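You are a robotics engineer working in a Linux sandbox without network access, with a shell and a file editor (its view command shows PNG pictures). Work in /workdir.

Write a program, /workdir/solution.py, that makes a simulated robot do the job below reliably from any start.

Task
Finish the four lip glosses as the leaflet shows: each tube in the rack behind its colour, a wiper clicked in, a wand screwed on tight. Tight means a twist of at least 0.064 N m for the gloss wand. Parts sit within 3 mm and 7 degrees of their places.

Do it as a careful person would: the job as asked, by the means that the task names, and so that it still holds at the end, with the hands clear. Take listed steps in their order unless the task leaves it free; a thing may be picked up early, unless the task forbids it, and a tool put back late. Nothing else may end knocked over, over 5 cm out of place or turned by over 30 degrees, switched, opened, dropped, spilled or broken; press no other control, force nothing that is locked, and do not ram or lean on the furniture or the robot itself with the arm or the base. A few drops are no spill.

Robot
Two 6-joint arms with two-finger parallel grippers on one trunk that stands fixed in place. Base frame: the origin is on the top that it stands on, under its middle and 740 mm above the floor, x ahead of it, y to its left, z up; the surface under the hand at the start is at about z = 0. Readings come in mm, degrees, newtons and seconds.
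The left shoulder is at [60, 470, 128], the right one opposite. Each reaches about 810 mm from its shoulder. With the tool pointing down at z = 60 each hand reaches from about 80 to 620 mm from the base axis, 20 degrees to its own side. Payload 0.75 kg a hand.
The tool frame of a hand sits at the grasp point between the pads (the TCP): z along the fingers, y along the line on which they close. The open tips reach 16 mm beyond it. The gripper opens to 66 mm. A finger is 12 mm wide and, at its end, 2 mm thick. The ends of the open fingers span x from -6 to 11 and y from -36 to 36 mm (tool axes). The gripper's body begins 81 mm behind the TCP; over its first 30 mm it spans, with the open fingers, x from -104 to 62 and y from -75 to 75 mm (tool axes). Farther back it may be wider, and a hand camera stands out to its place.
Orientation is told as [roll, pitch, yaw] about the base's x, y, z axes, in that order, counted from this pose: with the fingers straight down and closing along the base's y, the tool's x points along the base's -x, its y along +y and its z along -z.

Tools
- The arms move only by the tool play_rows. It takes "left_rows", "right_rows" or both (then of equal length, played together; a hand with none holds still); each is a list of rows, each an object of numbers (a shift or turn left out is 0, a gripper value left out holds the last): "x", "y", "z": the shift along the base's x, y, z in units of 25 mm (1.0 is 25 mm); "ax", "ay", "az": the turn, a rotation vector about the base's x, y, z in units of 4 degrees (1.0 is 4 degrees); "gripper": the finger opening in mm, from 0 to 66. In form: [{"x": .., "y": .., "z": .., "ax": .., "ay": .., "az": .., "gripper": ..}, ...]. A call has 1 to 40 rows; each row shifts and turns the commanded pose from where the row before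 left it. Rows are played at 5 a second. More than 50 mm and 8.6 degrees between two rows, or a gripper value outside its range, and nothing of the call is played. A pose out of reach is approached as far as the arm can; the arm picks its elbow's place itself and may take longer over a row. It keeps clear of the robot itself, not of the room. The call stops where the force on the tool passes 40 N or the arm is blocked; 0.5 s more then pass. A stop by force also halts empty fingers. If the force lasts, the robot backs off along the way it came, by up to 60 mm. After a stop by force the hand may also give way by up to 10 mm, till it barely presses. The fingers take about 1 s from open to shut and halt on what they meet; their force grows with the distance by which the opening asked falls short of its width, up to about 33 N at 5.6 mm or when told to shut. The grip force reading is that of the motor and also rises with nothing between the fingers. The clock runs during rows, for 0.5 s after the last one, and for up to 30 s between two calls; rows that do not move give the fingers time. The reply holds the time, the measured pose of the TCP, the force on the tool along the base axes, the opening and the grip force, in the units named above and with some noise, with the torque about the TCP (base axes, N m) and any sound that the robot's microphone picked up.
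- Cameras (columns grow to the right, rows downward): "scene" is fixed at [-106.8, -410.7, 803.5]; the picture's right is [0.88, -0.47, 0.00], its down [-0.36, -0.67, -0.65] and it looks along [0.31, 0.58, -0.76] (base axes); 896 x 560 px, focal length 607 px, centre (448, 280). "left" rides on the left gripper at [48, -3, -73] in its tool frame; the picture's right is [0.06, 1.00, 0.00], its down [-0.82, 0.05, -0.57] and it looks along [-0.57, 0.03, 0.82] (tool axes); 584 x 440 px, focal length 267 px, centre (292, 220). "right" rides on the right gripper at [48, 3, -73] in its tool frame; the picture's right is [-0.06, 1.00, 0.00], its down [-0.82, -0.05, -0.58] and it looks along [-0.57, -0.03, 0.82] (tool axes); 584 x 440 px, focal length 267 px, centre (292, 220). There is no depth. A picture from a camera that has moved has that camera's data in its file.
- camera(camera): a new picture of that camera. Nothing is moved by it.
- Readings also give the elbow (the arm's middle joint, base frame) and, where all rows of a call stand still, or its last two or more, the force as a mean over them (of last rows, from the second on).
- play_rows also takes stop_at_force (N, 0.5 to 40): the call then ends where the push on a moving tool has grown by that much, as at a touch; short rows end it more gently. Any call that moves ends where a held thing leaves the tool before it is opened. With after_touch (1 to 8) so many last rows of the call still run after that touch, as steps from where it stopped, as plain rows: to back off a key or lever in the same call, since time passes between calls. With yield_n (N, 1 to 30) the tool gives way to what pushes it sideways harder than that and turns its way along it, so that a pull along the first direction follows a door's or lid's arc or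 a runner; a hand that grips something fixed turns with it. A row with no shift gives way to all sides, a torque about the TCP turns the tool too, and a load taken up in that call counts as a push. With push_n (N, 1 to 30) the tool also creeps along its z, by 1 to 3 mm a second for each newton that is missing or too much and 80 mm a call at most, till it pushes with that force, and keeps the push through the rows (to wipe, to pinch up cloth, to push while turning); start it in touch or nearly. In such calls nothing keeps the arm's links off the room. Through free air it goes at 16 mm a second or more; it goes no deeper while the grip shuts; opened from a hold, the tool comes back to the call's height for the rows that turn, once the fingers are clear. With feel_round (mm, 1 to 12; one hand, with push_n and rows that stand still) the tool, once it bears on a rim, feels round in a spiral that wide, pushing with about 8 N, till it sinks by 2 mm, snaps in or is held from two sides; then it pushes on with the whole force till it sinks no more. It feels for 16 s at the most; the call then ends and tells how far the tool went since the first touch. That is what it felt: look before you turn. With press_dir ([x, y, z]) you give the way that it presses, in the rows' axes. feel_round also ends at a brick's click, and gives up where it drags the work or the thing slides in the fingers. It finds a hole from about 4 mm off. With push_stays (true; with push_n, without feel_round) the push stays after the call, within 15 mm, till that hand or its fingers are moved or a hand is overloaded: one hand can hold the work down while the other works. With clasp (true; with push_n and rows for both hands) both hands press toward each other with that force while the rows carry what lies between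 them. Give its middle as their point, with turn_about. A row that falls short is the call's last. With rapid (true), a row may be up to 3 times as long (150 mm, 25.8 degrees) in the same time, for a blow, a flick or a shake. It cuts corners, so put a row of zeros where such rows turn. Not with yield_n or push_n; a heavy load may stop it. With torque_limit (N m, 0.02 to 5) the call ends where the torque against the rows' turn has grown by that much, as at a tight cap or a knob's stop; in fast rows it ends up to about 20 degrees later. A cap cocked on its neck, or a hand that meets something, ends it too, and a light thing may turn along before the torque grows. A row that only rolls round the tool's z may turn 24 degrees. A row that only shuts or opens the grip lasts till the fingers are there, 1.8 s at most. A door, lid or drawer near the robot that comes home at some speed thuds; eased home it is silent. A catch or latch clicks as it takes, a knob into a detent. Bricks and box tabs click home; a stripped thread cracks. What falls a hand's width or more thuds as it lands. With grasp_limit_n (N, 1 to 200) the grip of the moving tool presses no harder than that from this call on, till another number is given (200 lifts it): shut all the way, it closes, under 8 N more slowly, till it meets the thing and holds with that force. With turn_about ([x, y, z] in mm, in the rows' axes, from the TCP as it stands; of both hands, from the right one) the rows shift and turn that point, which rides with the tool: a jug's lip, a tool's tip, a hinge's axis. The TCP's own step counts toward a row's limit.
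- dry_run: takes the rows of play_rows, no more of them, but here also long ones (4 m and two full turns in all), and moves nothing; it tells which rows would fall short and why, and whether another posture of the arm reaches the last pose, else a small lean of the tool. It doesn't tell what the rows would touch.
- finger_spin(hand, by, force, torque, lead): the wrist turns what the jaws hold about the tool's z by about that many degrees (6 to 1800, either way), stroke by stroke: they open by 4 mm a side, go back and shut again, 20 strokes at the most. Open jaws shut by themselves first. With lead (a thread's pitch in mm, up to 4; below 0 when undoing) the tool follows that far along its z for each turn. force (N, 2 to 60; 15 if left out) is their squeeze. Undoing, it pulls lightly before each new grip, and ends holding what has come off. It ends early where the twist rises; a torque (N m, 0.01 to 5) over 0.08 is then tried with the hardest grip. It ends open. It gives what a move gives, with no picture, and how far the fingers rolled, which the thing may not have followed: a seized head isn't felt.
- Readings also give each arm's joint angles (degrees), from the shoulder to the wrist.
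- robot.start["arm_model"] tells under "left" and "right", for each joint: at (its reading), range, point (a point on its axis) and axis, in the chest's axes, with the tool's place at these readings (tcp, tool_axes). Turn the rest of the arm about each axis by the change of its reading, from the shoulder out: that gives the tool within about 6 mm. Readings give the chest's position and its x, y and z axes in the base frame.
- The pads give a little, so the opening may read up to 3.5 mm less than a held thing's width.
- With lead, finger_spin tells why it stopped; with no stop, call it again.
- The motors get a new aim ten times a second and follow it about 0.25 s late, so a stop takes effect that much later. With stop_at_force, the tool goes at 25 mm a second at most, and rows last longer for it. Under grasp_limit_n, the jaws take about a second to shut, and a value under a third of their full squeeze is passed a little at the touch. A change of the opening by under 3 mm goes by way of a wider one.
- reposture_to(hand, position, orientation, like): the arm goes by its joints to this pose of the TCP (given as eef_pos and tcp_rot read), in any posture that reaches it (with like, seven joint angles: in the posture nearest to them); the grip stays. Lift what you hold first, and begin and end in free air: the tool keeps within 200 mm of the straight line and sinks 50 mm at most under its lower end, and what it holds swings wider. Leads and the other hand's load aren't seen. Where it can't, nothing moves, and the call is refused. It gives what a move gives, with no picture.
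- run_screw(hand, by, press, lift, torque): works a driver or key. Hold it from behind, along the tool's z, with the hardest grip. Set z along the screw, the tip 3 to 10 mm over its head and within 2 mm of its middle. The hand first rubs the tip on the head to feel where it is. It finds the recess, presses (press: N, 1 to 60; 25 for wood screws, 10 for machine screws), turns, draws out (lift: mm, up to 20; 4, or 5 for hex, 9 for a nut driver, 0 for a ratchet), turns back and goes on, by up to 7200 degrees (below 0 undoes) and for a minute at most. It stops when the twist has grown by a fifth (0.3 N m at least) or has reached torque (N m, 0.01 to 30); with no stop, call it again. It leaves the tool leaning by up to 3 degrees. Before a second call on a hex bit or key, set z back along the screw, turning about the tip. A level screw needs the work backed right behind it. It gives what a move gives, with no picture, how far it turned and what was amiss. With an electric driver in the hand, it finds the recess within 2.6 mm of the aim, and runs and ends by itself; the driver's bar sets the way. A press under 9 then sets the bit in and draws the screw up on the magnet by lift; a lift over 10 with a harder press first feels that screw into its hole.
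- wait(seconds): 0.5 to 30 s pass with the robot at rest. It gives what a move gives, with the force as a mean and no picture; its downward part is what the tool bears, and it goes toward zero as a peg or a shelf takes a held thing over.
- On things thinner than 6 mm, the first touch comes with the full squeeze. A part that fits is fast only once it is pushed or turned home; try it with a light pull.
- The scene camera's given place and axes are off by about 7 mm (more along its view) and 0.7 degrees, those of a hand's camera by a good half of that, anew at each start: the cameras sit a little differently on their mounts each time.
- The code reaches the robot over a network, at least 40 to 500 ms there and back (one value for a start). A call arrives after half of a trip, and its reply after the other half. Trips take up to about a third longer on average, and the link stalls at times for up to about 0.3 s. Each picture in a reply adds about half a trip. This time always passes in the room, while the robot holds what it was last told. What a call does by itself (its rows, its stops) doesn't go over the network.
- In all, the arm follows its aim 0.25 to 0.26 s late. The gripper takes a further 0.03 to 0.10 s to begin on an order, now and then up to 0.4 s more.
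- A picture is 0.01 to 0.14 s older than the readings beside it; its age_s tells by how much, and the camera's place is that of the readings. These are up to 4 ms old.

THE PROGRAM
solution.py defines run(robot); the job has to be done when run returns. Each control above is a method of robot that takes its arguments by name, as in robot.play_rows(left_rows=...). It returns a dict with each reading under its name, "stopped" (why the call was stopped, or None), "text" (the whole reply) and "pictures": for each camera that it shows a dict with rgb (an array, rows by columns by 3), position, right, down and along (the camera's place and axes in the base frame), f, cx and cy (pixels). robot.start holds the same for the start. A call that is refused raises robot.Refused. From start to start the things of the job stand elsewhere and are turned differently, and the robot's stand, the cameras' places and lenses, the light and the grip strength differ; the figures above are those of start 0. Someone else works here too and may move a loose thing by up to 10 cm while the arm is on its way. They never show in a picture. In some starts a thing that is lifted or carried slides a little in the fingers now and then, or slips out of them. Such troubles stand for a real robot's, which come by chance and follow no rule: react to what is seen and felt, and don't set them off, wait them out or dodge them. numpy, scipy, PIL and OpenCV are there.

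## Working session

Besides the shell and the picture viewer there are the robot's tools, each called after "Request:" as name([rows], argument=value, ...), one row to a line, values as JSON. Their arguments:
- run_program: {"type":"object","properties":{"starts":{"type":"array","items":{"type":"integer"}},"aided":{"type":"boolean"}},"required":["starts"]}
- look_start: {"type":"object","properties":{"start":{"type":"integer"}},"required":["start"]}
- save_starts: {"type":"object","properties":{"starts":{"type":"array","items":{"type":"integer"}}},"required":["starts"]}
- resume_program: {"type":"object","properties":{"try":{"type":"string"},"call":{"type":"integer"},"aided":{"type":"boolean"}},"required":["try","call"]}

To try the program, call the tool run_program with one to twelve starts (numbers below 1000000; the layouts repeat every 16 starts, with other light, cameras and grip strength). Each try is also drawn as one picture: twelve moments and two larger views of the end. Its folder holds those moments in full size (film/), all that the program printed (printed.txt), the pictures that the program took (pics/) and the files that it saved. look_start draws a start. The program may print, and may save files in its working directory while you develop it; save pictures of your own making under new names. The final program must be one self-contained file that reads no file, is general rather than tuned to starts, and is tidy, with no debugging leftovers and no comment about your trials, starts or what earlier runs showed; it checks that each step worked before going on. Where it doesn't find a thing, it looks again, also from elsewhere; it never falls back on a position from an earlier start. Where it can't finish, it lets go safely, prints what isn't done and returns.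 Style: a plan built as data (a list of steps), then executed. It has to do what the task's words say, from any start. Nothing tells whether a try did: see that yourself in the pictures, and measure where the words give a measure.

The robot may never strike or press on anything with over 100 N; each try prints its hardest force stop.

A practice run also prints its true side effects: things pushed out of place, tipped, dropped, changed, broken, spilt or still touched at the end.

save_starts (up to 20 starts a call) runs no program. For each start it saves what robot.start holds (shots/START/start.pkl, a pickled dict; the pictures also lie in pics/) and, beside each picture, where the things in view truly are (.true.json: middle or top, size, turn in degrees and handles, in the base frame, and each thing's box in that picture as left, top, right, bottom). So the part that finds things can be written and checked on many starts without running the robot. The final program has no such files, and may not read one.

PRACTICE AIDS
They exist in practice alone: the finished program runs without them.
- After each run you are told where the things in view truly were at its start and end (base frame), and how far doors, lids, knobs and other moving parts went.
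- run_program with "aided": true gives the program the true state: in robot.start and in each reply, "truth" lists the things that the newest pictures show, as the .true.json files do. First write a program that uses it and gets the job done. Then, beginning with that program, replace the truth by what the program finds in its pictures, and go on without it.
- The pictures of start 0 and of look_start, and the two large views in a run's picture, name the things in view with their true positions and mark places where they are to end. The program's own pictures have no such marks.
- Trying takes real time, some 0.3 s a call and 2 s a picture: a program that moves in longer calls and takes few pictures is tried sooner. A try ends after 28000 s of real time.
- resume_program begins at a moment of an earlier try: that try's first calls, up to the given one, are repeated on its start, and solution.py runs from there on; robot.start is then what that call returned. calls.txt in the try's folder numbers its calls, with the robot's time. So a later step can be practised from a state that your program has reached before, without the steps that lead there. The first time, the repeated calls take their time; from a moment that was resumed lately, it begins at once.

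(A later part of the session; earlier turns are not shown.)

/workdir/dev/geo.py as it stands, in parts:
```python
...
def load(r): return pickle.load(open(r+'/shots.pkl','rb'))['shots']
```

```bash
cd /workdir; cat src/40_calibration.py; cat dev/trace.py; cat dev/tr.py dev/sv.py dev/ed.py dev/build.py
```

```text
# ---------------------------------------------------------------- calibration

class Calibration:
    """Learns each arm's joint offsets and camera mount from what the cameras see of things at rest.

    A sighting ties points of a body to pixels. A body keeps one placement (x, y, turn) for as long
    as nothing touches it and the sightings agree; the fingertips are points of the tool itself.
    """

    def __init__(self, arms):
        self.arms = arms
        self.postures = {arm: [] for arm in arms}
        self.rows = {arm: np.zeros((0, 10)) for arm in arms}
        self.placements = np.zeros((0, 3))
        self.resting = {}
        self.cost = 0.0

    def record(self, view, placement, points, pixels, normals, sigma):
        self.postures[view.arm].append(view.q)
        labels = np.tile([len(self.postures[view.arm]) - 1, placement, view.focal / sigma], (len(points), 1))
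        rows = np.c_[labels, points, (pixels - view.middle) / view.focal, normals]
        self.rows[view.arm] = np.vstack([self.rows[view.arm], rows])

    def see_fingers(self, views):
        """Sight the fingers' straight edges in the mean of some pictures: they tell how the camera sits."""
        view = copy.copy(views[-1])
        view.rgb = np.mean([each.rgb for each in views], 0)
        shape = [(finger(view.width, side, 22), dark) for side in (1, -1)]
        points, normals = map(np.vstack, zip(*(view.outline(view.tool.outer(solid)) for solid, _ in shape)))
        shifts = box(*[np.arange(-14, 14.1, 1.5)] * 2, np.arange(-18, 18.1, 3)) @ view.tool.axes.T
        pixels = view.pixels(points + shifts[:, None])
        inside, outside = (np.minimum(light(view.sample(pixels + step * normals)), 90) for step in (-3, 3))
        guess = view.tool.shifted(shifts[(outside - inside).sum(1).argmax()])
        pose, score = fit([view], shape, guess, [6, 6, 6, 0.4, 0.4, 0.4], (6, 4, 3, 2), fingers=False)
        points, pixels, normals, _, _ = view.trace(shape, pose, 2, fingers=False)
        good = (points[:, 2] > -5) & (norm(view.pixels(pose.outer(points)) - pixels) < 0.8)
        if score < 0.55:
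            raise Trouble(f"the {view.arm.name} camera does not show its fingers clearly")
        self.record(view, -1, points[good], pixels[good], normals[good], 0.6)
        self.solve()

    def see(self, view, body, pose, points, pixels, sigma=0.3):
        """Sight points of a body. It gets a new placement unless they agree with the one it has."""
        points, pixels = np.repeat(points, 2, 0), np.repeat(pixels, 2, 0)
        normals = np.tile(np.eye(2), (len(points) // 2, 1))
        before = [arm.errors for arm in self.arms], self.placements, self.rows[view.arm], self.cost
        if body in self.resting:
            self.record(view, self.resting[body], points, pixels, normals, sigma)
            if self.solve() < before[3] + 20 + 2.5 * len(points):
                return self.pose_of(body)
            errors, self.placements, self.rows[view.arm], _ = before
            for arm, old in zip(self.arms, errors):
                arm.errors = old
        self.record(view, self.place(body, pose), points, pixels, normals, sigma)
        self.solve()
        return self.pose_of(body)

    def see_outline(self, views, thing, screens):
        """Sight a thing's outline in all pictures that show it well."""
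        placement = self.place(thing.kind, thing.pose)
        for view in views:
            view.aim()
            pose, score = fit([view], thing.kind.shape, thing.pose, [4, 4, 3, 0.7, 0.7, 1], (8, 5, 3, 2), screens)
            points, pixels, normals, _, count = view.trace(thing.kind.shape, pose, 2, screens)
            good = np.flatnonzero(norm(view.pixels(pose.outer(points)) - pixels) < 1)[::2]
            if score > 0.6 and count > 30 and norm(view.camera.place - pose.place) < 520:
                self.record(view, placement, points[good], pixels[good], normals[good], 1.0)
        self.solve()

    def place(self, body, pose):
        self.resting[body] = len(self.placements)
        self.placements = np.vstack([self.placements, [*pose.place[:2], heading(pose.axes[:, 0])]])
        return self.resting[body]

    def pose_of(self, body):
        x, y, angle = self.placements[self.resting[body]]
        return Pose([x, y, 0], about_z(angle))

    def touched(self):
        self.resting = {}

    def misses(self, arm, errors, placements):
        rows = self.rows[arm]
        posture, placement = rows[:, :2].astype(int).T
        weight, points, slopes, normals = rows[:, 2], rows[:, 3:6], rows[:, 6:8], rows[:, 8:]
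        x, y, angle = np.vstack([placements, np.zeros(3)])[placement].T
        flat = (points[:, 0] + 1j * points[:, 1]) * np.exp(1j * np.radians(angle))
        place, axes = arm.tool_at(np.array(self.postures[arm]), errors)
        outer = np.c_[flat.real + x, flat.imag + y, points[:, 2]] - place[posture]
        seen = arm.mount(errors).inner(np.where(placement[:, None] < 0, points, (outer[:, None] @ axes[posture])[:, 0]))
        return ((seen[:, :2] / seen[:, 2:] - slopes) * normals).sum(1) * weight

    def solve(self):
        """Gauss-Newton over both arms' errors and all placements. Gives the cost that is left."""
        count = len(SPREAD)
        first = count * len(self.arms)
        for _ in range(10):
            prior = np.r_[np.tile(SPREAD, len(self.arms)) ** -2.0, np.full(self.placements.size, 1e-6)]
            offsets = np.r_[np.concatenate([arm.errors for arm in self.arms]), np.zeros(self.placements.size)]
            matrix, pull, self.cost = np.diag(prior), -prior * offsets, prior @ offsets ** 2
            for i, arm in enumerate(self.arms):
                if not len(self.rows[arm]):
                    continue
                misses = self.misses(arm, arm.errors, self.placements)
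                slopes = np.zeros((len(misses), len(prior)))
                for j, step in enumerate(np.eye(count) * 1e-3):
                    slopes[:, i * count + j] = (self.misses(arm, arm.errors + step, self.placements) - misses) * 1e3
                placement = self.rows[arm][:, 1].astype(int)
                resting = np.flatnonzero(placement >= 0)
                for j, step in enumerate(np.eye(3) * 1e-3):
                    slope = (self.misses(arm, arm.errors, self.placements + step) - misses) * 1e3
                    slopes[resting, first + 3 * placement[resting] + j] = slope[resting]
                softness = np.sqrt(1 + misses ** 2 / 4)
                matrix, pull = matrix + slopes.T / softness @ slopes, pull - slopes.T / softness @ misses
                self.cost += 8 * (softness - 1).sum()
            step = np.linalg.solve(matrix, pull)
            for i, arm in enumerate(self.arms):
                arm.errors = arm.errors + step[i * count:(i + 1) * count]
            self.placements = self.placements + step[first:].reshape(-1, 3)
            if step @ pull < 0.05:
                break
        return self.cost
# ---- development tracer
_R=None; _depth=[0]; _tf=None; _B=[None]
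def _say(*a):
    _tf.write('%4d %6.0f %s%s\n'%(len(_R.log),_R.time,'  '*_depth[0],' '.join(str(x) for x in a))); _tf.flush()
def _near(kind,c):
    T=[t for t in (_R.truth or []) if kind.name in t['name'] and ('tray' in kind.name)==('tray' in t['name'])]
    if not T: return ''
    t=min(T,key=lambda t:norm(np.array(t['centre'])-c)); return 'err%s tilt%s'%((c-np.array(t['centre'])).round(1),t.get('tilt'))
def _fmt(x):
    if isinstance(x,Thing):
        c=x.pose.outer([0,0,-getattr(x.kind,'length',-27)/2])
        return '<%s %s %s ax%s %s>'%(x.kind.name,x.colour or '',x.pose.place.round(1),x.pose.axis.round(2),_near(x.kind,c))
    if isinstance(x,Pose): return 'P%s%s'%(x.place.round(1),x.axis.round(2))
    if isinstance(x,Kind): return x.name
    if isinstance(x,Arm): return x.name
    if isinstance(x,View): return 'view%d'%x.i
    if isinstance(x,Bench) or isinstance(x,Solids) or callable(x): return ''
    if isinstance(x,Grasp):
        if x.part is None: return 'none'
        return 'cost %.1f %s %s lean %.0f spin %s n%d open %.0f'%(x.cost,_fmt(x.arm),_fmt(x.part),np.degrees(np.arctan2(-x.hold.axis[0],-x.hold.axis[2])),x.spin,len(x.shifts),x.opening)
    if isinstance(x,(list,tuple)): return '['+' '.join(_fmt(y) for y in x[:5])+']'
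    if isinstance(x,np.ndarray): return str(x.round(1)) if x.size<8 else 'arr'
    if isinstance(x,(float,np.floating)): return '%.2f'%x
    return str(x)
def _wrap(owner,name,before=True,after=None):
    f=owner[name] if isinstance(owner,dict) else getattr(owner,name)
    def g(*a,**k):
        if before: _say(name,*[_fmt(x) for x in a if not (isinstance(x,list) and len(x)>5)])
        _depth[0]+=1
        try: r=f(*a,**k)
        except Exception as e:
            _depth[0]-=1; _say(name,'RAISED',repr(e)); raise
        _depth[0]-=1
        if after: 
            t=after(r,*a,**k)
            if t is not None: _say(name,'->',t)
        return r
    g.__name__=name
    if isinstance(owner,dict): owner[name]=g
    else: setattr(owner,name,g)
def _install():
    G=globals()
    def look(v,arm):
        v.i=len(_R.log)-1; _R.note('view',arm.name,'',arm.errors)
    _wrap(Arm,'look',False,look)
    def mt(r,views,kind,*a,**k):
        if len(views)==1: _R.note('match',views[0].i,kind.name,r[0].pose.place,r[0].pose.axes,r[1],views[0].errors); return '%s %s %.2f'%(_fmt(views[0]),_fmt(r[0]),r[1])
    _wrap(G,'match',False,mt)
    def sv(r,B,*a,**k):
        _B[0]=B; _R.note('bench',[(t.kind.name,t.colour,t.stray,t.pose.place,t.pose.axes) for t in [*B.fixtures.values(),*B.loose,*B.mounted.values()]],[a.errors for a in B.arms])
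        return ''.join('\n'+' '*16+_fmt(t)+' stray'*t.stray for t in [*B.fixtures.values(),*B.loose])+''.join('\n'+' '*16+str(a.errors.round(2)) for a in B.arms)
    _wrap(Bench,'survey',True,sv)
    _wrap(Bench,'examine',True,lambda r,B,*a:'%d views, last loose %s'%(len(r),_fmt(B.loose[-1]) if B.loose else ''))
    _wrap(Arm,'settle',False,lambda r,arm,goal,point,*a,**k:arm.miss(goal,point).round(1))
    _wrap(Arm,'grip',False,lambda r,arm,*a,**k:'%s: %.1f'%(a,r))
    def call(r,arm,rows,**k):
        d=_R.log[-1][2]
        if r or d.get('heard'): return '%s STOP %s f%s heard %s'%(arm.name,str(r)[:70],d[arm.name+'_contact_force'],d.get('heard'))
    _wrap(Arm,'call',False,call)
    res=lambda r,*a,**k:_fmt(r)
    for n in ('choose_grasp','match_stray','see_rack','see_seat','free_rolls','release'): _wrap(G,n,False,res)
    for n in ('mount','click','tighten','find_seat','set_down','let_go','take'): _wrap(G,n,True)
    _wrap(G,'check_load',False,lambda r,view:_fmt(view.arm.load.pose))
    _wrap(G,'let_in',False,lambda r,B,arm,seat:'%s off %s'%(r,((arm.pose()@arm.load.pose).place-seat.place).round(1)))
_src_run=run
def run(robot):
    global _R,_tf
    _R=Rec(robot); _tf=open('trace.txt','w'); _install()
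    if '_fault' in globals(): _fault()
    try: _src_run(_R)
    except Exception: _tb.print_exc(); _say(_tb.format_exc())
    finally: _R.save()
import sys,re
r,a,b=sys.argv[1],int(sys.argv[2]),int(sys.argv[3]); skip=sys.argv[4].split(',') if len(sys.argv)>4 else []
L=open(f'/workdir/runs/{r}/trace.txt').read().split('\n'); n=0; out=[]
for i,l in enumerate(L):
    m=re.match(r' *(\d+) +(\d+) (.*)',l)
    if m: n=int(m[1]); t=m[3]
    else: t=l.strip()
    if not a<=n<=b or not t.strip(): continue
    if any(s in t for s in skip): continue
    if 'match ->' in t and i+1<len(L) and t.split('<')[0].strip() in L[i+1]: continue
    t=re.sub(r'\[ +','[',t); t=re.sub(r'(?<=\S) +',' ',t); t=t.replace(' ]',']').replace('ax[0. 0. 1.] ','').replace(' -> ',' ').replace(' tilt0','').replace('-0. ','0 ').replace('0. ','0 ').replace('  ',' ')
    print(n,t)
"""python sv.py out cols scale run:view[:zoom] ...   draws views with the matched shapes"""
from rp import *
KINDS={k.name:k for k in (TUBE,WIPER,WAND,RACK,TUBE_TRAY,WAND_TRAY,LEAFLET)}
_c={}
def get(r,only=None):
    if r not in _c:
        D=load(r); F=Fake(D); A={h:Arm(F,h) for h in('left','right')}; V={}
        E={n[0]-1:n[4] for n in D['notes'] if n[1]=='view'}
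        for i,(name,k,d) in enumerate(D['log']):
            if name=='camera' and (only is None or i in only or i<36):
                F.next=decode(d); a=A[k['camera']]; a.errors=E.get(i,a.errors); v=a.look(); v.arm=copy.copy(a); v.truth=d.get('truth',[]); v.i=i; V[i]=v
                v.matches=[(KINDS[n[3]],Pose(n[4],n[5]),n[6]) for n in D['notes'] if n[1]=='match' and n[2]==i]
            elif 'left_eef_pos' in d:
                for a in A.values(): a.read(d)
        _c[r]=V,D
    return _c[r]
def bench_at(r,i):
    V,D=get(r); n=[n for n in D['notes'] if n[1]=='bench' and n[0]<=i+1][-1]
    T=[]
    for name,col,stray,p,ax in n[2]:
        t=Thing(KINDS[name],Pose(p,ax),col); t.stray=stray; T.append(t)
    return T
def draw(v,extra=(),k=1):
    im=cv2.resize(u8(v),None,fx=k,fy=k,interpolation=cv2.INTER_CUBIC)
    for kind,pose,sc in list(v.matches)+list(extra):
        for u in outl(v,kind.shape,pose): 
            if np.abs(u).max()<3000: cv2.circle(im,tuple((u*k+(k-1)/2).round().astype(int).tolist()),0,(0,255,255),-1)
    return im
if __name__=='__main__':
    cols,k=int(sys.argv[1]),float(sys.argv[2]); ims=[]
    for a in sys.argv[3:]:
        p=a.split(':'); _c.clear(); V,D=get(p[0],{int(i) for i in p[1].split(',')})
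        for i in p[1].split(','):
            v=V[int(i)]
            if len(p)>2:
                kind,pose,sc=v.matches[int(p[2])]; im=zoom(v,pose.outer([0,0,-kind.length/3]),int(k),55,[(outl(v,kk.shape,pp),(0,255,255)) for kk,pp,_ in v.matches[-2:]])
            else: im=draw(v,k=k)
            im=np.ascontiguousarray(im); cv2.putText(im,p[0][4:]+':'+i,(4,14),0,.45,(255,255,0),1); ims.append(im)
    while len(ims)%cols: ims.append(0*ims[0])
    cv2.imwrite('/tmp/s.png',np.vstack([np.hstack(ims[i:i+cols]) for i in range(0,len(ims),cols)])[...,::-1])
def sub(f,a,b,n=1):
    p='/workdir/'+(f if '/' in f else 'src/'+f); s=open(p).read(); assert s.count(a)==n,(f,a,s.count(a)); open(p,'w').write(s.replace(a,b))
def between(f,a,b,new):
    p='/workdir/'+(f if '/' in f else 'src/'+f); s=open(p).read(); i=s.index(a); j=s.index(b,i) if b else len(s); open(p,'w').write(s[:i]+new+s[j:])
import glob,sys
def source():
    return '\n\n'.join(open(f).read() for f in sorted(glob.glob('/workdir/src/*.py')))
if __name__=='__main__':
    s=source(); open('/workdir/dev/gloss.py','w').write(s)
    if len(sys.argv)>1:
        t='' if sys.argv[1]=='final' else '\n\n'+open('/workdir/dev/rec.py').read()+'\n\n'+open(sys.argv[1]).read()
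        open('/workdir/solution.py','w').write(s+t)
    compile(s,'gloss','exec'); print(len(s.split('\n')),'lines')
```

```bash
cd /workdir; sed -n 1,5p runs/022_start100/calls.txt | cut -c1-300; grep -n -i "stop" runs/022_start100/calls.txt | head; ls runs/022_start100/pics | head -6; cat runs/022_start100/pics/$(ls runs/022_start100/pics | grep json | sed -n 100p); ls shots; cat dev/rec.py
```

```text
1 3.6 s play_rows
2 7.8 s play_rows
3 7.8 s camera
4 10.3 s play_rows
5 10.3 s camera
000_left.json
000_left.png
000_right.json
000_right.png
000_scene.json
000_scene.png
{"position": [280.2, 431.7, 123.4], "right": [0.9924, 0.1236, 0.0074], "down": [0.0926, -0.7807, 0.6179], "along": [0.0821, -0.6125, -0.7862], "f": 267.1, "cx": 292.0, "cy": 220.0, "age_s": 0.02}0
1
10
11
12
13
14
15
2
3
4
5
6
7
8
9
import pickle as _pk, time as _tm, traceback as _tb
np.set_printoptions(precision=2,suppress=True,linewidth=190)
class Rec:
    def __init__(s,robot):
        s._r=robot; s.start=robot.start; s.Refused=robot.Refused; s.log=[]; s.notes=[]; s.truth=robot.start.get('truth'); s.t0=_tm.time(); s.time=0
        s.start=dict(robot.start); s.start.pop('truth',None)
    def __getattr__(s,name):
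        def f(**k):
            r=getattr(s._r,name)(**k); d=dict(r)
            if 'time_s' in d: s.time=d['time_s']
            if d.get('truth'): s.truth=d['truth']
            if d.get('pictures'):
                d['pictures']={c:{**p,'rgb':cv2.imencode('.png',np.ascontiguousarray(p['rgb']),[cv2.IMWRITE_PNG_COMPRESSION,1])[1]} for c,p in d['pictures'].items()}
            s.log.append((name,k,d)); r=dict(r); r.pop('truth',None); return r
        return f
    def note(s,*a): s.notes.append((len(s.log),)+a)
    def save(s):
        _pk.dump(dict(start=s._r.start,log=s.log,notes=s.notes),open('rec.pkl','wb')); print('real %.0f cpu %.0f robot %.0f calls %d'%(_tm.time()-s.t0,_tm.process_time(),s.time,len(s.log)))
```

Request:
look_start(start=100)

```text
time_s: 0.0
left_eef_pos: [340.1, 307.5, 290.6]
left_tcp_rot: [0.6, 0.9, 0.0]
left_contact_force: [0.2, 0.7, 0.0]
left_ft_torque: [0.01, -0.02, -0.04]
left_width: 66.0
left_finger_force: 0.1
left_joint angles: [30.2, -4.9, 0.0, 83.7, 0.0, 102.3, 30.1]
left_elbow: [88.9, 453.4, 433.0]
right_eef_pos: [345.2, -61.0, 216.0]
right_tcp_rot: [-1.0, 0.9, 0.6]
right_contact_force: [0.2, 0.0, -0.4]
right_ft_torque: [0.01, 0.01, -0.01]
right_width: 66.0
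right_finger_force: 0.1
right_joint angles: [55.0, 32.3, 0.0, 45.0, 0.1, 104.1, 54.5]
right_elbow: [181.2, -300.2, 350.8]
chest position: [-0.1, -0.1, 128.1]
chest axes: [[1.0, 0.0004, 0.0], [-0.0004, 1.0, 0.0], [0.0, 0.0, 1.0]]
pictures: runs/023_start100/pics/000_scene.png, runs/023_start100/pics/000_right.png, runs/023_start100/pics/000_left.png
```

View /workdir/runs/023_start100/pics/000_scene.png

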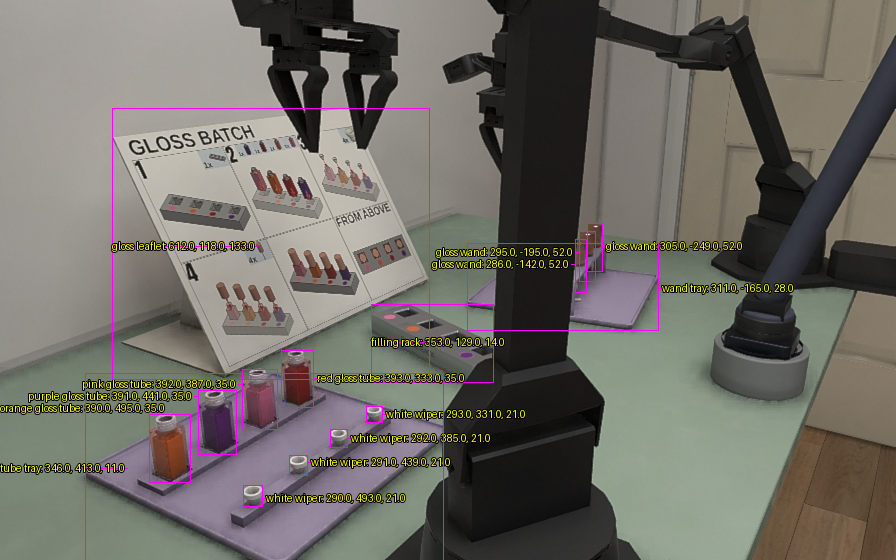

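```bash
cd /workdir/runs/022_start100; python - <<'EOF'
import json,glob,re
calls=[l.split() for l in open('calls.txt')]
cams=[c for c in calls if c[3]=='camera']
files=sorted(f for f in glob.glob('pics/*.json') if not '000_' in f)
print(len(cams),len(files))
for c,f in zip(cams,files):
    d=json.load(open(f))
    if float(c[1])>700: print(c[0],c[1],f[5:-5],d['position'],d['along'])
EOF
```

```text
284 284
401 702.7 287_left [281.1, 429.9, 203.1] [0.0825, -0.6289, -0.7732]
403 707.4 289_left [280.2, 431.7, 123.4] [0.0821, -0.6125, -0.7862]
405 711.8 295_left [341.6, 207.4, 211.3] [0.4091, -0.4481, -0.7949]
408 726.7 297_left [353.2, 126.9, 188.7] [0.3933, -0.4396, -0.8075]
410 728.2 309_left [342.0, 139.7, 203.9] [0.3869, -0.4358, -0.8127]
425 751.1 311_left [327.2, 154.8, 205.1] [0.3996, -0.453, -0.7969]
427 754.4 320_left [281.8, 483.4, 202.0] [0.0847, -0.6185, -0.7812]
448 780.9 322_left [280.0, 485.4, 123.7] [0.0868, -0.6102, -0.7875]
451 793.0 329_left [290.1, 225.3, 212.1] [0.4089, -0.4424, -0.7982]
453 794.4 331_left [303.9, 142.2, 187.3] [0.394, -0.4304, -0.8121]
461 808.8 341_left [288.4, 156.7, 203.7] [0.3931, -0.428, -0.8138]
464 813.9 343_left [287.6, 179.4, 205.2] [0.4028, -0.4476, -0.7984]
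481 835.5 354_left [290.2, 446.7, 207.8] [-0.0269, 0.5387, -0.842]
492 850.0 356_left [291.9, 453.9, 127.0] [-0.0436, 0.5397, -0.8407]
502 864.0 361_left [269.5, 142.7, 213.0] [0.5434, -0.1809, -0.8198]
519 892.2 363_left [250.6, 155.0, 186.3] [0.4745, -0.3129, -0.8227]
521 894.8 381_left [232.0, 163.8, 205.9] [0.4896, -0.3141, -0.8134]
523 901.1 383_left [248.2, 185.6, 204.4] [0.3961, -0.4488, -0.8011]
525 904.4 397_right [321.8, -95.8, 216.3] [0.3355, 0.2409, -0.9107]
527 908.7 399_right [328.7, -70.9, 141.0] [0.3387, 0.2287, -0.9127]
529 913.2 403_left [252.8, 381.6, 350.5] [0.0238, -0.2239, -0.9743]
531 917.0 405_left [333.1, 331.0, 351.8] [0.0259, -0.2378, -0.971]
533 921.1 408_left [350.1, 158.5, 367.7] [0.099, 0.088, -0.9912]
536 929.6 410_left [302.3, 158.2, 364.2] [-0.0489, 0.1077, -0.993]
538 932.1 412_left [232.7, 59.3, 365.8] [0.1482, -0.0285, -0.9885]
540 938.5 414_left [270.7, 131.7, 348.4] [0.0424, -0.2522, -0.9667]
542 941.6 416_left [244.4, 266.8, 360.7] [0.1626, -0.0325, -0.9862]
544 945.9 418_left [171.9, 284.1, 354.2] [0.0028, -0.2329, -0.9725]
546 950.2 421_right [256.6, -390.2, 352.6] [-0.0334, 0.2162, -0.9757]
548 953.5 423_right [335.8, -343.6, 354.5] [-0.0245, 0.2262, -0.9738]
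550 957.7 426_right [353.6, -172.1, 366.5] [0.0723, -0.0854, -0.9937]
552 962.9 428_right [305.1, -167.7, 359.8] [-0.0659, -0.1338, -0.9888]
554 968.2 430_right [243.8, -73.2, 368.3] [0.1191, 0.0135, -0.9928]
556 975.5 432_right [269.9, -140.3, 345.0] [0.0545, 0.2497, -0.9668]
558 978.6 434_right [245.8, -276.6, 364.1] [0.1324, 0.0315, -0.9907]
560 984.4 436_right [178.5, -293.0, 355.2] [-0.0384, 0.1977, -0.9795]
563 994.7 438_right [275.9, -141.3, 201.3] [0.3486, 0.6084, -0.713]
566 1006.1 440_right [420.4, -141.4, 184.2] [-0.747, 0.4962, -0.4423]
568 1007.4 444_right [283.0, -17.9, 200.2] [0.2777, -0.6182, -0.7353]
578 1023.4 446_right [190.1, -71.5, 200.1] [0.5371, -0.3937, -0.7459]
580 1026.6 448_right [186.6, -213.2, 180.2] [0.4528, 0.729, -0.5134]
593 1044.0 450_right [272.8, -123.9, 212.2] [-0.4639, 0.3029, -0.8324]
596 1056.5 454_left [238.8, -57.2, 175.4] [0.4065, -0.8237, -0.3951]
598 1057.9 456_left [244.0, -67.7, 166.6] [0.4043, -0.8242, -0.3966]
610 1077.6 471_left [209.9, 176.1, 220.2] [0.7677, -0.4816, -0.4227]
612 1080.5 473_left [351.7, 138.4, 207.2] [0.7642, -0.4773, -0.4338]
623 1096.3 495_left [352.1, 136.8, 177.3] [0.7653, -0.472, -0.4375]
644 1123.6 498_right [226.7, -154.8, 157.1] [0.7284, -0.6124, -0.3073]
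646 1135.7 500_right [227.1, -152.1, 144.6] [0.7302, -0.6114, -0.305]
648 1137.8 509_right [233.6, 45.3, 219.1] [0.5305, 0.7665, -0.362]
666 1173.6 512_right [234.1, -155.7, 221.7] [0.5104, 0.7076, -0.4887]
668 1176.1 529_right [234.6, -159.5, 226.8] [0.5241, 0.7097, -0.4707]
670 1182.4 540_right [231.5, -161.2, 225.1] [0.5274, 0.7212, -0.449]
672 1185.5 551_right [230.9, -162.0, 221.1] [0.5429, 0.7296, -0.4159]
674 1189.7 568_left [252.9, 380.0, 351.2] [0.0235, -0.2283, -0.9733]
676 1194.2 570_left [333.3, 332.5, 353.0] [0.0248, -0.2361, -0.9714]
678 1197.9 573_left [351.4, 157.7, 365.7] [0.0977, 0.0855, -0.9915]
680 1202.0 575_left [300.7, 157.3, 364.2] [-0.0505, 0.1168, -0.9919]
683 1210.5 577_left [233.5, 59.6, 366.6] [0.1456, -0.0266, -0.989]
685 1212.9 579_left [270.7, 131.3, 348.5] [0.043, -0.2537, -0.9663]
687 1219.2 581_left [244.1, 266.8, 361.1] [0.1673, -0.0276, -0.9856]
689 1222.3 583_left [173.1, 284.0, 354.7] [-0.0042, -0.2245, -0.9745]
691 1226.6 586_right [256.1, -391.3, 352.3] [-0.0322, 0.2146, -0.9762]
693 1230.9 588_right [335.5, -342.2, 354.6] [-0.0281, 0.2218, -0.9747]
695 1234.3 590_right [353.4, -171.4, 365.9] [0.0715, -0.0863, -0.9937]
697 1238.4 592_right [305.4, -165.9, 360.6] [-0.0641, -0.1364, -0.9886]
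699 1243.2 594_right [242.7, -73.3, 368.3] [0.1225, 0.014, -0.9924]
701 1248.5 597_right [271.2, -143.2, 346.1] [0.0447, 0.2445, -0.9686]
704 1258.7 599_right [247.3, -275.1, 363.2] [0.1375, 0.0317, -0.9899]
706 1268.5 601_right [178.1, -291.4, 356.0] [-0.0376, 0.1874, -0.9816]
708 1274.0 603_right [241.9, -127.0, 216.4] [0.2273, 0.4419, -0.8678]
710 1278.0 605_right [155.1, -46.1, 180.8] [0.6816, -0.4857, -0.5471]
712 1288.0 607_right [252.0, -224.8, 181.0] [0.0274, 0.8781, -0.4777]
714 1290.2 609_right [240.0, -162.6, 182.4] [0.4618, 0.7316, -0.5015]
721 1303.5 611_right [257.9, -51.4, 203.3] [0.2727, -0.6165, -0.7386]
723 1306.0 614_right [347.7, -133.8, 182.1] [-0.7477, 0.4969, -0.4404]
725 1312.3 618_left [239.2, -26.9, 187.0] [0.3653, -0.7537, -0.5464]
727 1315.4 620_left [237.5, -24.0, 171.9] [0.3685, -0.7478, -0.5522]
729 1319.5 630_left [192.2, 170.9, 234.1] [0.5549, -0.6071, -0.5688]
731 1324.5 632_left [320.7, 165.2, 219.7] [0.6895, -0.4308, -0.5823]
733 1328.4 645_left [311.8, 146.1, 188.5] [0.6894, -0.4247, -0.5869]
735 1332.1 649_right [251.0, -190.5, 154.0] [0.5402, -0.786, -0.3006]
738 1340.2 651_right [249.9, -187.3, 146.1] [0.5483, -0.7797, -0.3025]
740 1342.8 663_right [184.6, 62.1, 218.4] [0.5269, 0.7675, -0.3651]
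742 1349.4 665_right [293.7, 23.9, 186.0] [0.5344, 0.7799, -0.3258]
744 1352.5 676_right [289.2, 18.2, 195.6] [0.5437, 0.7853, -0.2959]
746 1356.6 698_right [284.3, 47.1, 160.3] [0.5416, 0.7853, -0.2999]
748 1361.5 700_right [288.7, -50.3, 218.2] [-0.2806, -0.3748, -0.8837]
750 1365.3 702_right [317.2, -50.4, 167.5] [-0.2656, -0.3539, -0.8968]
752 1369.0 721_left [254.1, 382.0, 350.6] [0.0256, -0.2338, -0.9719]
754 1374.0 723_left [334.2, 332.1, 353.7] [0.0206, -0.2353, -0.9717]
756 1379.5 725_left [350.0, 156.8, 365.2] [0.1005, 0.0865, -0.9912]
758 1386.8 727_left [302.8, 156.9, 364.3] [-0.0521, 0.1098, -0.9926]
760 1397.7 729_left [232.7, 60.5, 366.4] [0.1449, -0.0282, -0.9891]
762 1399.9 731_left [270.8, 133.0, 349.4] [0.0409, -0.2531, -0.9666]
770 1419.7 733_left [244.1, 264.8, 361.5] [0.1671, -0.0304, -0.9854]
772 1422.2 735_left [171.7, 282.9, 354.3] [0.0032, -0.2264, -0.974]
774 1428.5 738_right [257.3, -389.8, 351.8] [-0.0282, 0.2117, -0.9769]
776 1431.7 740_right [334.7, -342.5, 354.3] [-0.0237, 0.2229, -0.9746]
778 1436.0 742_right [354.3, -172.9, 368.1] [0.0759, -0.0877, -0.9933]
780 1439.5 744_right [305.2, -168.0, 360.6] [-0.0694, -0.1337, -0.9886]
782 1442.6 746_right [243.1, -70.8, 368.4] [0.1233, 0.0185, -0.9922]
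784 1446.7 748_right [271.6, -143.1, 345.1] [0.0416, 0.2467, -0.9682]
787 1455.5 750_right [246.5, -275.2, 363.1] [0.134, 0.0257, -0.9907]
789 1458.2 753_right [180.2, -292.4, 357.9] [-0.0457, 0.1939, -0.98]
791 1464.5 755_right [241.3, -126.8, 216.6] [0.2306, 0.439, -0.8684]
793 1467.6 757_right [153.8, -45.7, 180.2] [0.6839, -0.4868, -0.5433]
795 1472.0 760_right [359.5, -168.4, 181.3] [-0.7475, 0.4931, -0.4449]
797 1474.5 762_right [186.1, -179.5, 211.3] [-0.2674, 0.4627, -0.8452]
799 1477.6 764_right [68.5, -219.7, 180.9] [0.7508, 0.3708, -0.5466]
801 1481.8 766_right [116.6, -55.1, 185.9] [0.3457, -0.7769, -0.5262]
803 1487.1 768_right [83.8, -187.3, 169.5] [0.7422, 0.461, -0.4864]
805 1492.6 770_right [138.7, -184.4, 128.5] [0.7457, 0.4663, -0.4761]
807 1500.0 777_left [275.2, 400.8, 350.4] [0.0243, -0.2287, -0.9732]
809 1510.5 780_left [355.8, 350.6, 354.6] [0.0253, -0.2399, -0.9704]
811 1512.7 782_left [370.7, 178.4, 365.2] [0.0981, 0.0885, -0.9913]
836 1551.0 784_left [322.7, 178.0, 364.6] [-0.0425, 0.1119, -0.9928]
838 1553.5 786_left [251.1, 77.5, 365.2] [0.1542, -0.0257, -0.9877]
840 1559.8 788_left [297.4, 152.6, 353.2] [0.0068, -0.2233, -0.9747]
842 1563.0 790_left [264.5, 283.9, 359.8] [0.175, -0.0292, -0.9842]
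844 1567.1 792_left [194.6, 302.8, 353.7] [0.001, -0.2296, -0.9733]
846 1572.0 795_right [276.4, -409.9, 352.1] [-0.0243, 0.2176, -0.9757]
848 1575.9 797_right [355.3, -363.9, 354.8] [-0.0251, 0.2261, -0.9738]
850 1579.7 799_right [372.9, -192.7, 366.9] [0.0771, -0.0817, -0.9937]
853 1588.2 801_right [325.2, -186.3, 360.3] [-0.0656, -0.1359, -0.9886]
855 1590.7 803_right [262.0, -93.2, 368.0] [0.1223, 0.0176, -0.9924]
857 1597.0 805_right [299.7, -165.2, 350.8] [-0.0193, 0.2075, -0.978]
859 1600.1 807_right [267.7, -294.1, 364.3] [0.1343, 0.0431, -0.99]
861 1604.3 809_right [197.0, -313.0, 356.9] [-0.0353, 0.205, -0.9782]
863 1607.8 811_right [167.0, -174.2, 213.7] [0.2215, 0.4244, -0.8779]
865 1610.9 814_right [77.0, -95.8, 180.3] [0.6819, -0.5026, -0.5314]
867 1614.6 816_right [173.8, -272.1, 182.2] [0.0237, 0.8741, -0.4853]
869 1619.5 818_right [207.0, -105.3, 199.7] [-0.56, -0.3038, -0.7707]
871 1625.0 820_right [256.9, -102.7, 156.0] [-0.5518, -0.3024, -0.7772]
874 1636.4 828_left [236.2, 360.7, 350.6] [0.0092, -0.2269, -0.9738]
876 1643.8 830_left [313.3, 312.5, 354.3] [0.0203, -0.2356, -0.9717]
878 1648.9 832_left [330.4, 137.4, 367.3] [0.0953, 0.0886, -0.9915]
880 1654.7 834_left [281.4, 137.8, 362.6] [-0.0573, 0.1088, -0.9924]
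883 1673.3 836_left [213.1, 39.7, 367.6] [0.1486, -0.0289, -0.9885]
885 1675.4 838_left [234.1, 101.7, 344.1] [0.1589, -0.2853, -0.9451]
918 1727.8 840_left [223.8, 244.8, 360.6] [0.1582, -0.0272, -0.987]
920 1730.3 842_left [154.7, 263.1, 355.5] [-0.0089, -0.2247, -0.9744]
922 1736.7 846_right [236.7, -369.6, 353.8] [-0.0336, 0.2006, -0.9791]
924 1739.8 848_right [316.8, -323.8, 354.6] [-0.0294, 0.2192, -0.9753]
926 1743.9 850_right [334.4, -151.4, 366.4] [0.0732, -0.091, -0.9932]
928 1747.8 852_right [285.8, -147.8, 360.3] [-0.0716, -0.1338, -0.9884]
930 1751.1 854_right [224.1, -53.4, 367.7] [0.1296, 0.015, -0.9915]
932 1755.3 856_right [232.5, -88.9, 342.5] [0.1904, 0.1825, -0.9646]
935 1764.3 858_right [225.0, -257.6, 366.4] [0.1376, 0.0341, -0.9899]
937 1766.8 860_right [159.8, -271.3, 357.4] [-0.0426, 0.1869, -0.9815]
939 1773.1 862_right [166.6, -175.4, 215.9] [0.2249, 0.4247, -0.8769]
941 1776.2 864_right [77.2, -95.6, 178.8] [0.6867, -0.4988, -0.5288]
943 1780.6 866_right [172.9, -273.7, 181.1] [0.0334, 0.8766, -0.4802]
945 1783.3 868_right [139.3, -147.0, 207.9] [0.4233, 0.3055, -0.8529]
947 1786.4 870_right [191.0, -142.8, 162.2] [0.4277, 0.3061, -0.8506]
949 1790.5 896_left [266.9, 390.9, 351.1] [0.0148, -0.2317, -0.9727]
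951 1795.2 898_left [343.1, 342.7, 354.8] [0.0322, -0.2395, -0.9704]
953 1800.2 900_left [359.7, 167.8, 366.4] [0.101, 0.0823, -0.9915]
956 1810.3 902_left [314.5, 165.7, 363.4] [-0.0529, 0.1135, -0.9921]
958 1819.1 904_left [243.5, 69.5, 366.3] [0.1449, -0.0311, -0.989]
960 1821.0 906_left [285.6, 143.3, 352.9] [0.0075, -0.2298, -0.9732]
963 1833.5 908_left [255.5, 273.7, 361.3] [0.1664, -0.0295, -0.9856]
965 1838.5 910_left [184.4, 293.7, 355.0] [-0.0031, -0.2289, -0.9734]
967 1846.3 913_right [266.8, -399.8, 354.6] [-0.0311, 0.2213, -0.9747]
969 1850.8 915_right [344.3, -353.5, 354.6] [-0.0236, 0.2219, -0.9747]
971 1864.2 917_right [363.5, -181.8, 366.5] [0.0793, -0.0847, -0.9933]
973 1866.4 919_right [316.8, -177.4, 361.0] [-0.0706, -0.1348, -0.9883]
993 1904.8 921_right [252.6, -82.7, 368.0] [0.1224, 0.0197, -0.9923]
995 1907.3 923_right [271.5, -141.9, 347.9] [0.111, 0.2542, -0.9608]
997 1913.6 925_right [258.8, -286.1, 364.4] [0.1374, 0.0327, -0.99]
999 1916.7 928_right [186.7, -302.1, 354.6] [-0.0378, 0.1962, -0.9798]
1001 1920.8 930_right [165.1, -175.2, 214.7] [0.2252, 0.4258, -0.8763]
1003 1925.1 932_right [73.5, -96.2, 180.0] [0.6871, -0.4972, -0.5299]
1005 1928.7 935_right [296.7, -155.8, 184.4] [-0.8885, 0.0713, -0.4533]
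1007 1932.8 937_right [113.5, -210.2, 214.8] [-0.3152, 0.0114, -0.9489]
1010 1941.3 939_right [73.7, -312.7, 179.8] [0.4506, 0.718, -0.5305]
1012 1943.8 941_right [82.1, -100.1, 182.6] [0.3461, -0.7851, -0.5136]
1014 1950.2 944_right [162.4, -143.2, 200.1] [-0.4867, -0.3988, -0.7772]
1016 1953.3 946_right [216.0, -132.0, 156.3] [-0.4881, -0.3856, -0.783]
1018 1957.4 980_left [245.1, 371.1, 350.4] [0.0171, -0.2314, -0.9727]
1020 1960.5 982_left [324.8, 321.9, 353.7] [0.0194, -0.2372, -0.9712]
1022 1963.5 984_left [341.9, 147.3, 366.5] [0.0889, 0.0837, -0.9925]
1024 1967.6 986_left [290.7, 147.6, 364.1] [-0.0477, 0.1169, -0.992]
1026 1972.6 988_left [224.0, 49.3, 366.8] [0.1423, -0.0229, -0.9896]
1028 1977.9 990_left [252.6, 115.6, 344.3] [0.1113, -0.2837, -0.9524]
1031 1988.4 992_left [233.9, 256.8, 361.9] [0.1571, -0.0338, -0.987]
1034 2009.1 994_left [163.8, 273.7, 354.5] [-0.0072, -0.2277, -0.9736]
1070 2105.9 997_right [245.8, -380.5, 352.7] [-0.0327, 0.2084, -0.9776]
1103 2198.4 999_right [325.8, -332.7, 355.4] [-0.0236, 0.218, -0.9756]
```

```bash
cd /workdir/runs/022_start100; cat > /workdir/dev/mp.py <<'EOF'
"""python mp.py run cols scale n,n,n  montage of a run's pictures"""
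import sys,glob,cv2,numpy as np
r,cols,k=sys.argv[1],int(sys.argv[2]),float(sys.argv[3]); ims=[]
for n in sys.argv[4].split(','):
    f=glob.glob(f'/workdir/runs/{r}/pics/{int(n):03d}_*.png')[0]
    im=cv2.resize(cv2.imread(f),None,fx=k,fy=k,interpolation=cv2.INTER_AREA if k<1 else cv2.INTER_CUBIC)
    cv2.putText(im,f.split('/')[-1][:-4],(4,14),0,.5,(0,255,255),1); ims.append(im)
while len(ims)%cols: ims.append(0*ims[0])
cv2.imwrite('/tmp/s.png',np.vstack([np.hstack(ims[i:i+cols]) for i in range(0,len(ims),cols)]))
EOF
python /workdir/dev/mp.py 022_start100 3 0.9 397,399,438,440,444,446,448,450,498,500,509,512; sed -n '395,401p;700,722p' calls.txt
```

```text
395 680.9 s play_rows
396 680.9 s camera
397 689.6 s play_rows
398 691.4 s play_rows
399 691.5 s camera
400 702.6 s play_rows
401 702.7 s camera
700 1248.5 s play_rows
701 1248.5 s camera
702 1257.2 s play_rows
703 1258.6 s play_rows
704 1258.7 s camera
705 1268.4 s play_rows
706 1268.5 s camera
707 1273.9 s play_rows
708 1274.0 s camera
709 1277.9 s play_rows
710 1278.0 s camera
711 1288.0 s play_rows
712 1288.0 s camera
713 1290.1 s play_rows
714 1290.2 s camera
715 1291.9 s play_rows
716 1293.5 s play_rows
717 1294.6 s play_rows
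718 1296.2 s play_rows
719 1299.8 s play_rows
720 1303.4 s play_rows
721 1303.5 s camera
722 1305.9 s play_rows
```

View /tmp/s.png

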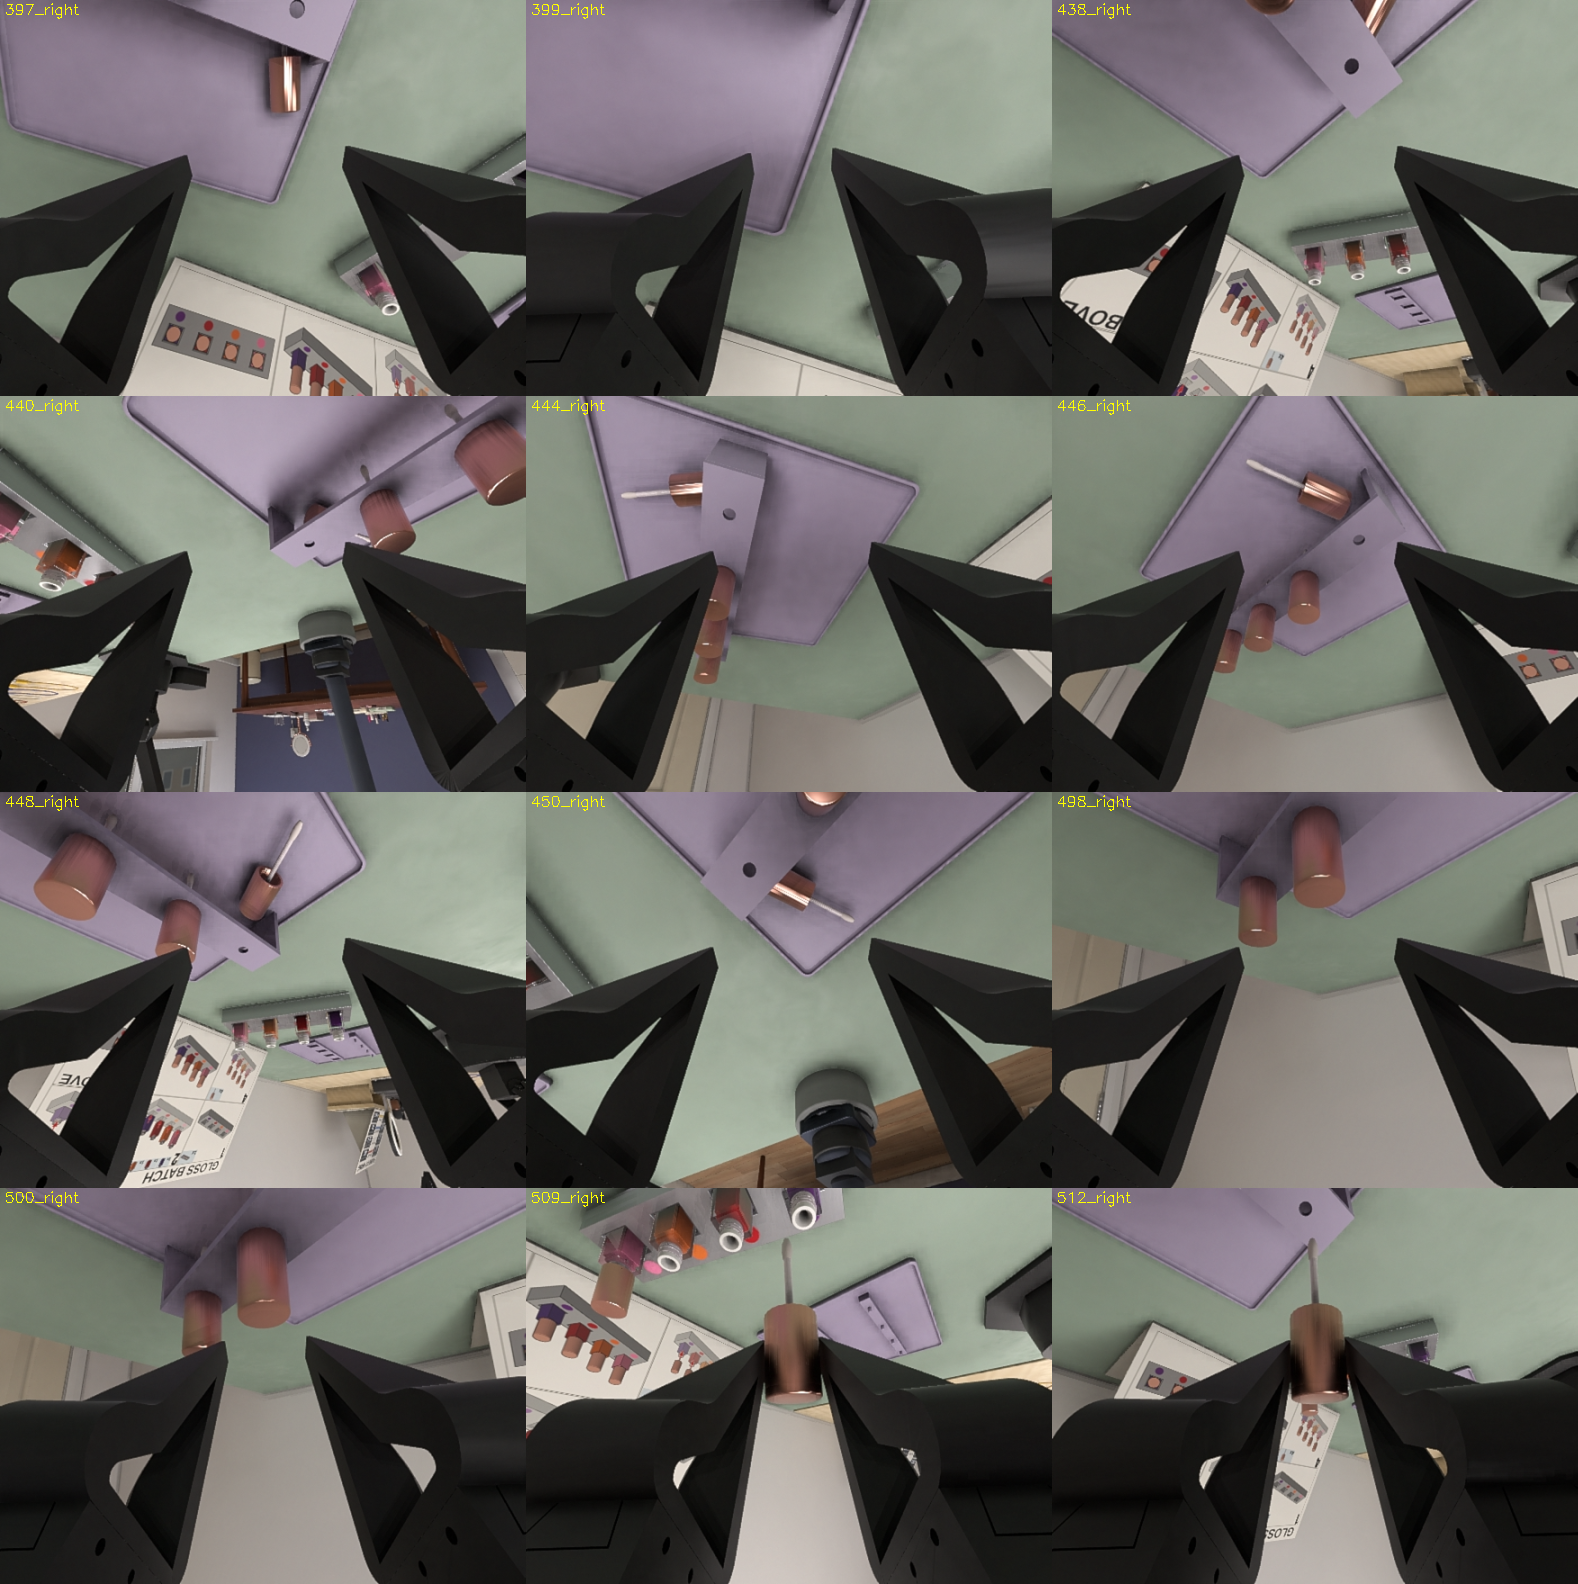

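```bash
cd /workdir/runs/022_start100; python /workdir/dev/mp.py 022_start100 3 0.9 529,540,551,603,605,607,609,611,614,700,702,755
```

```text
(no output)
```

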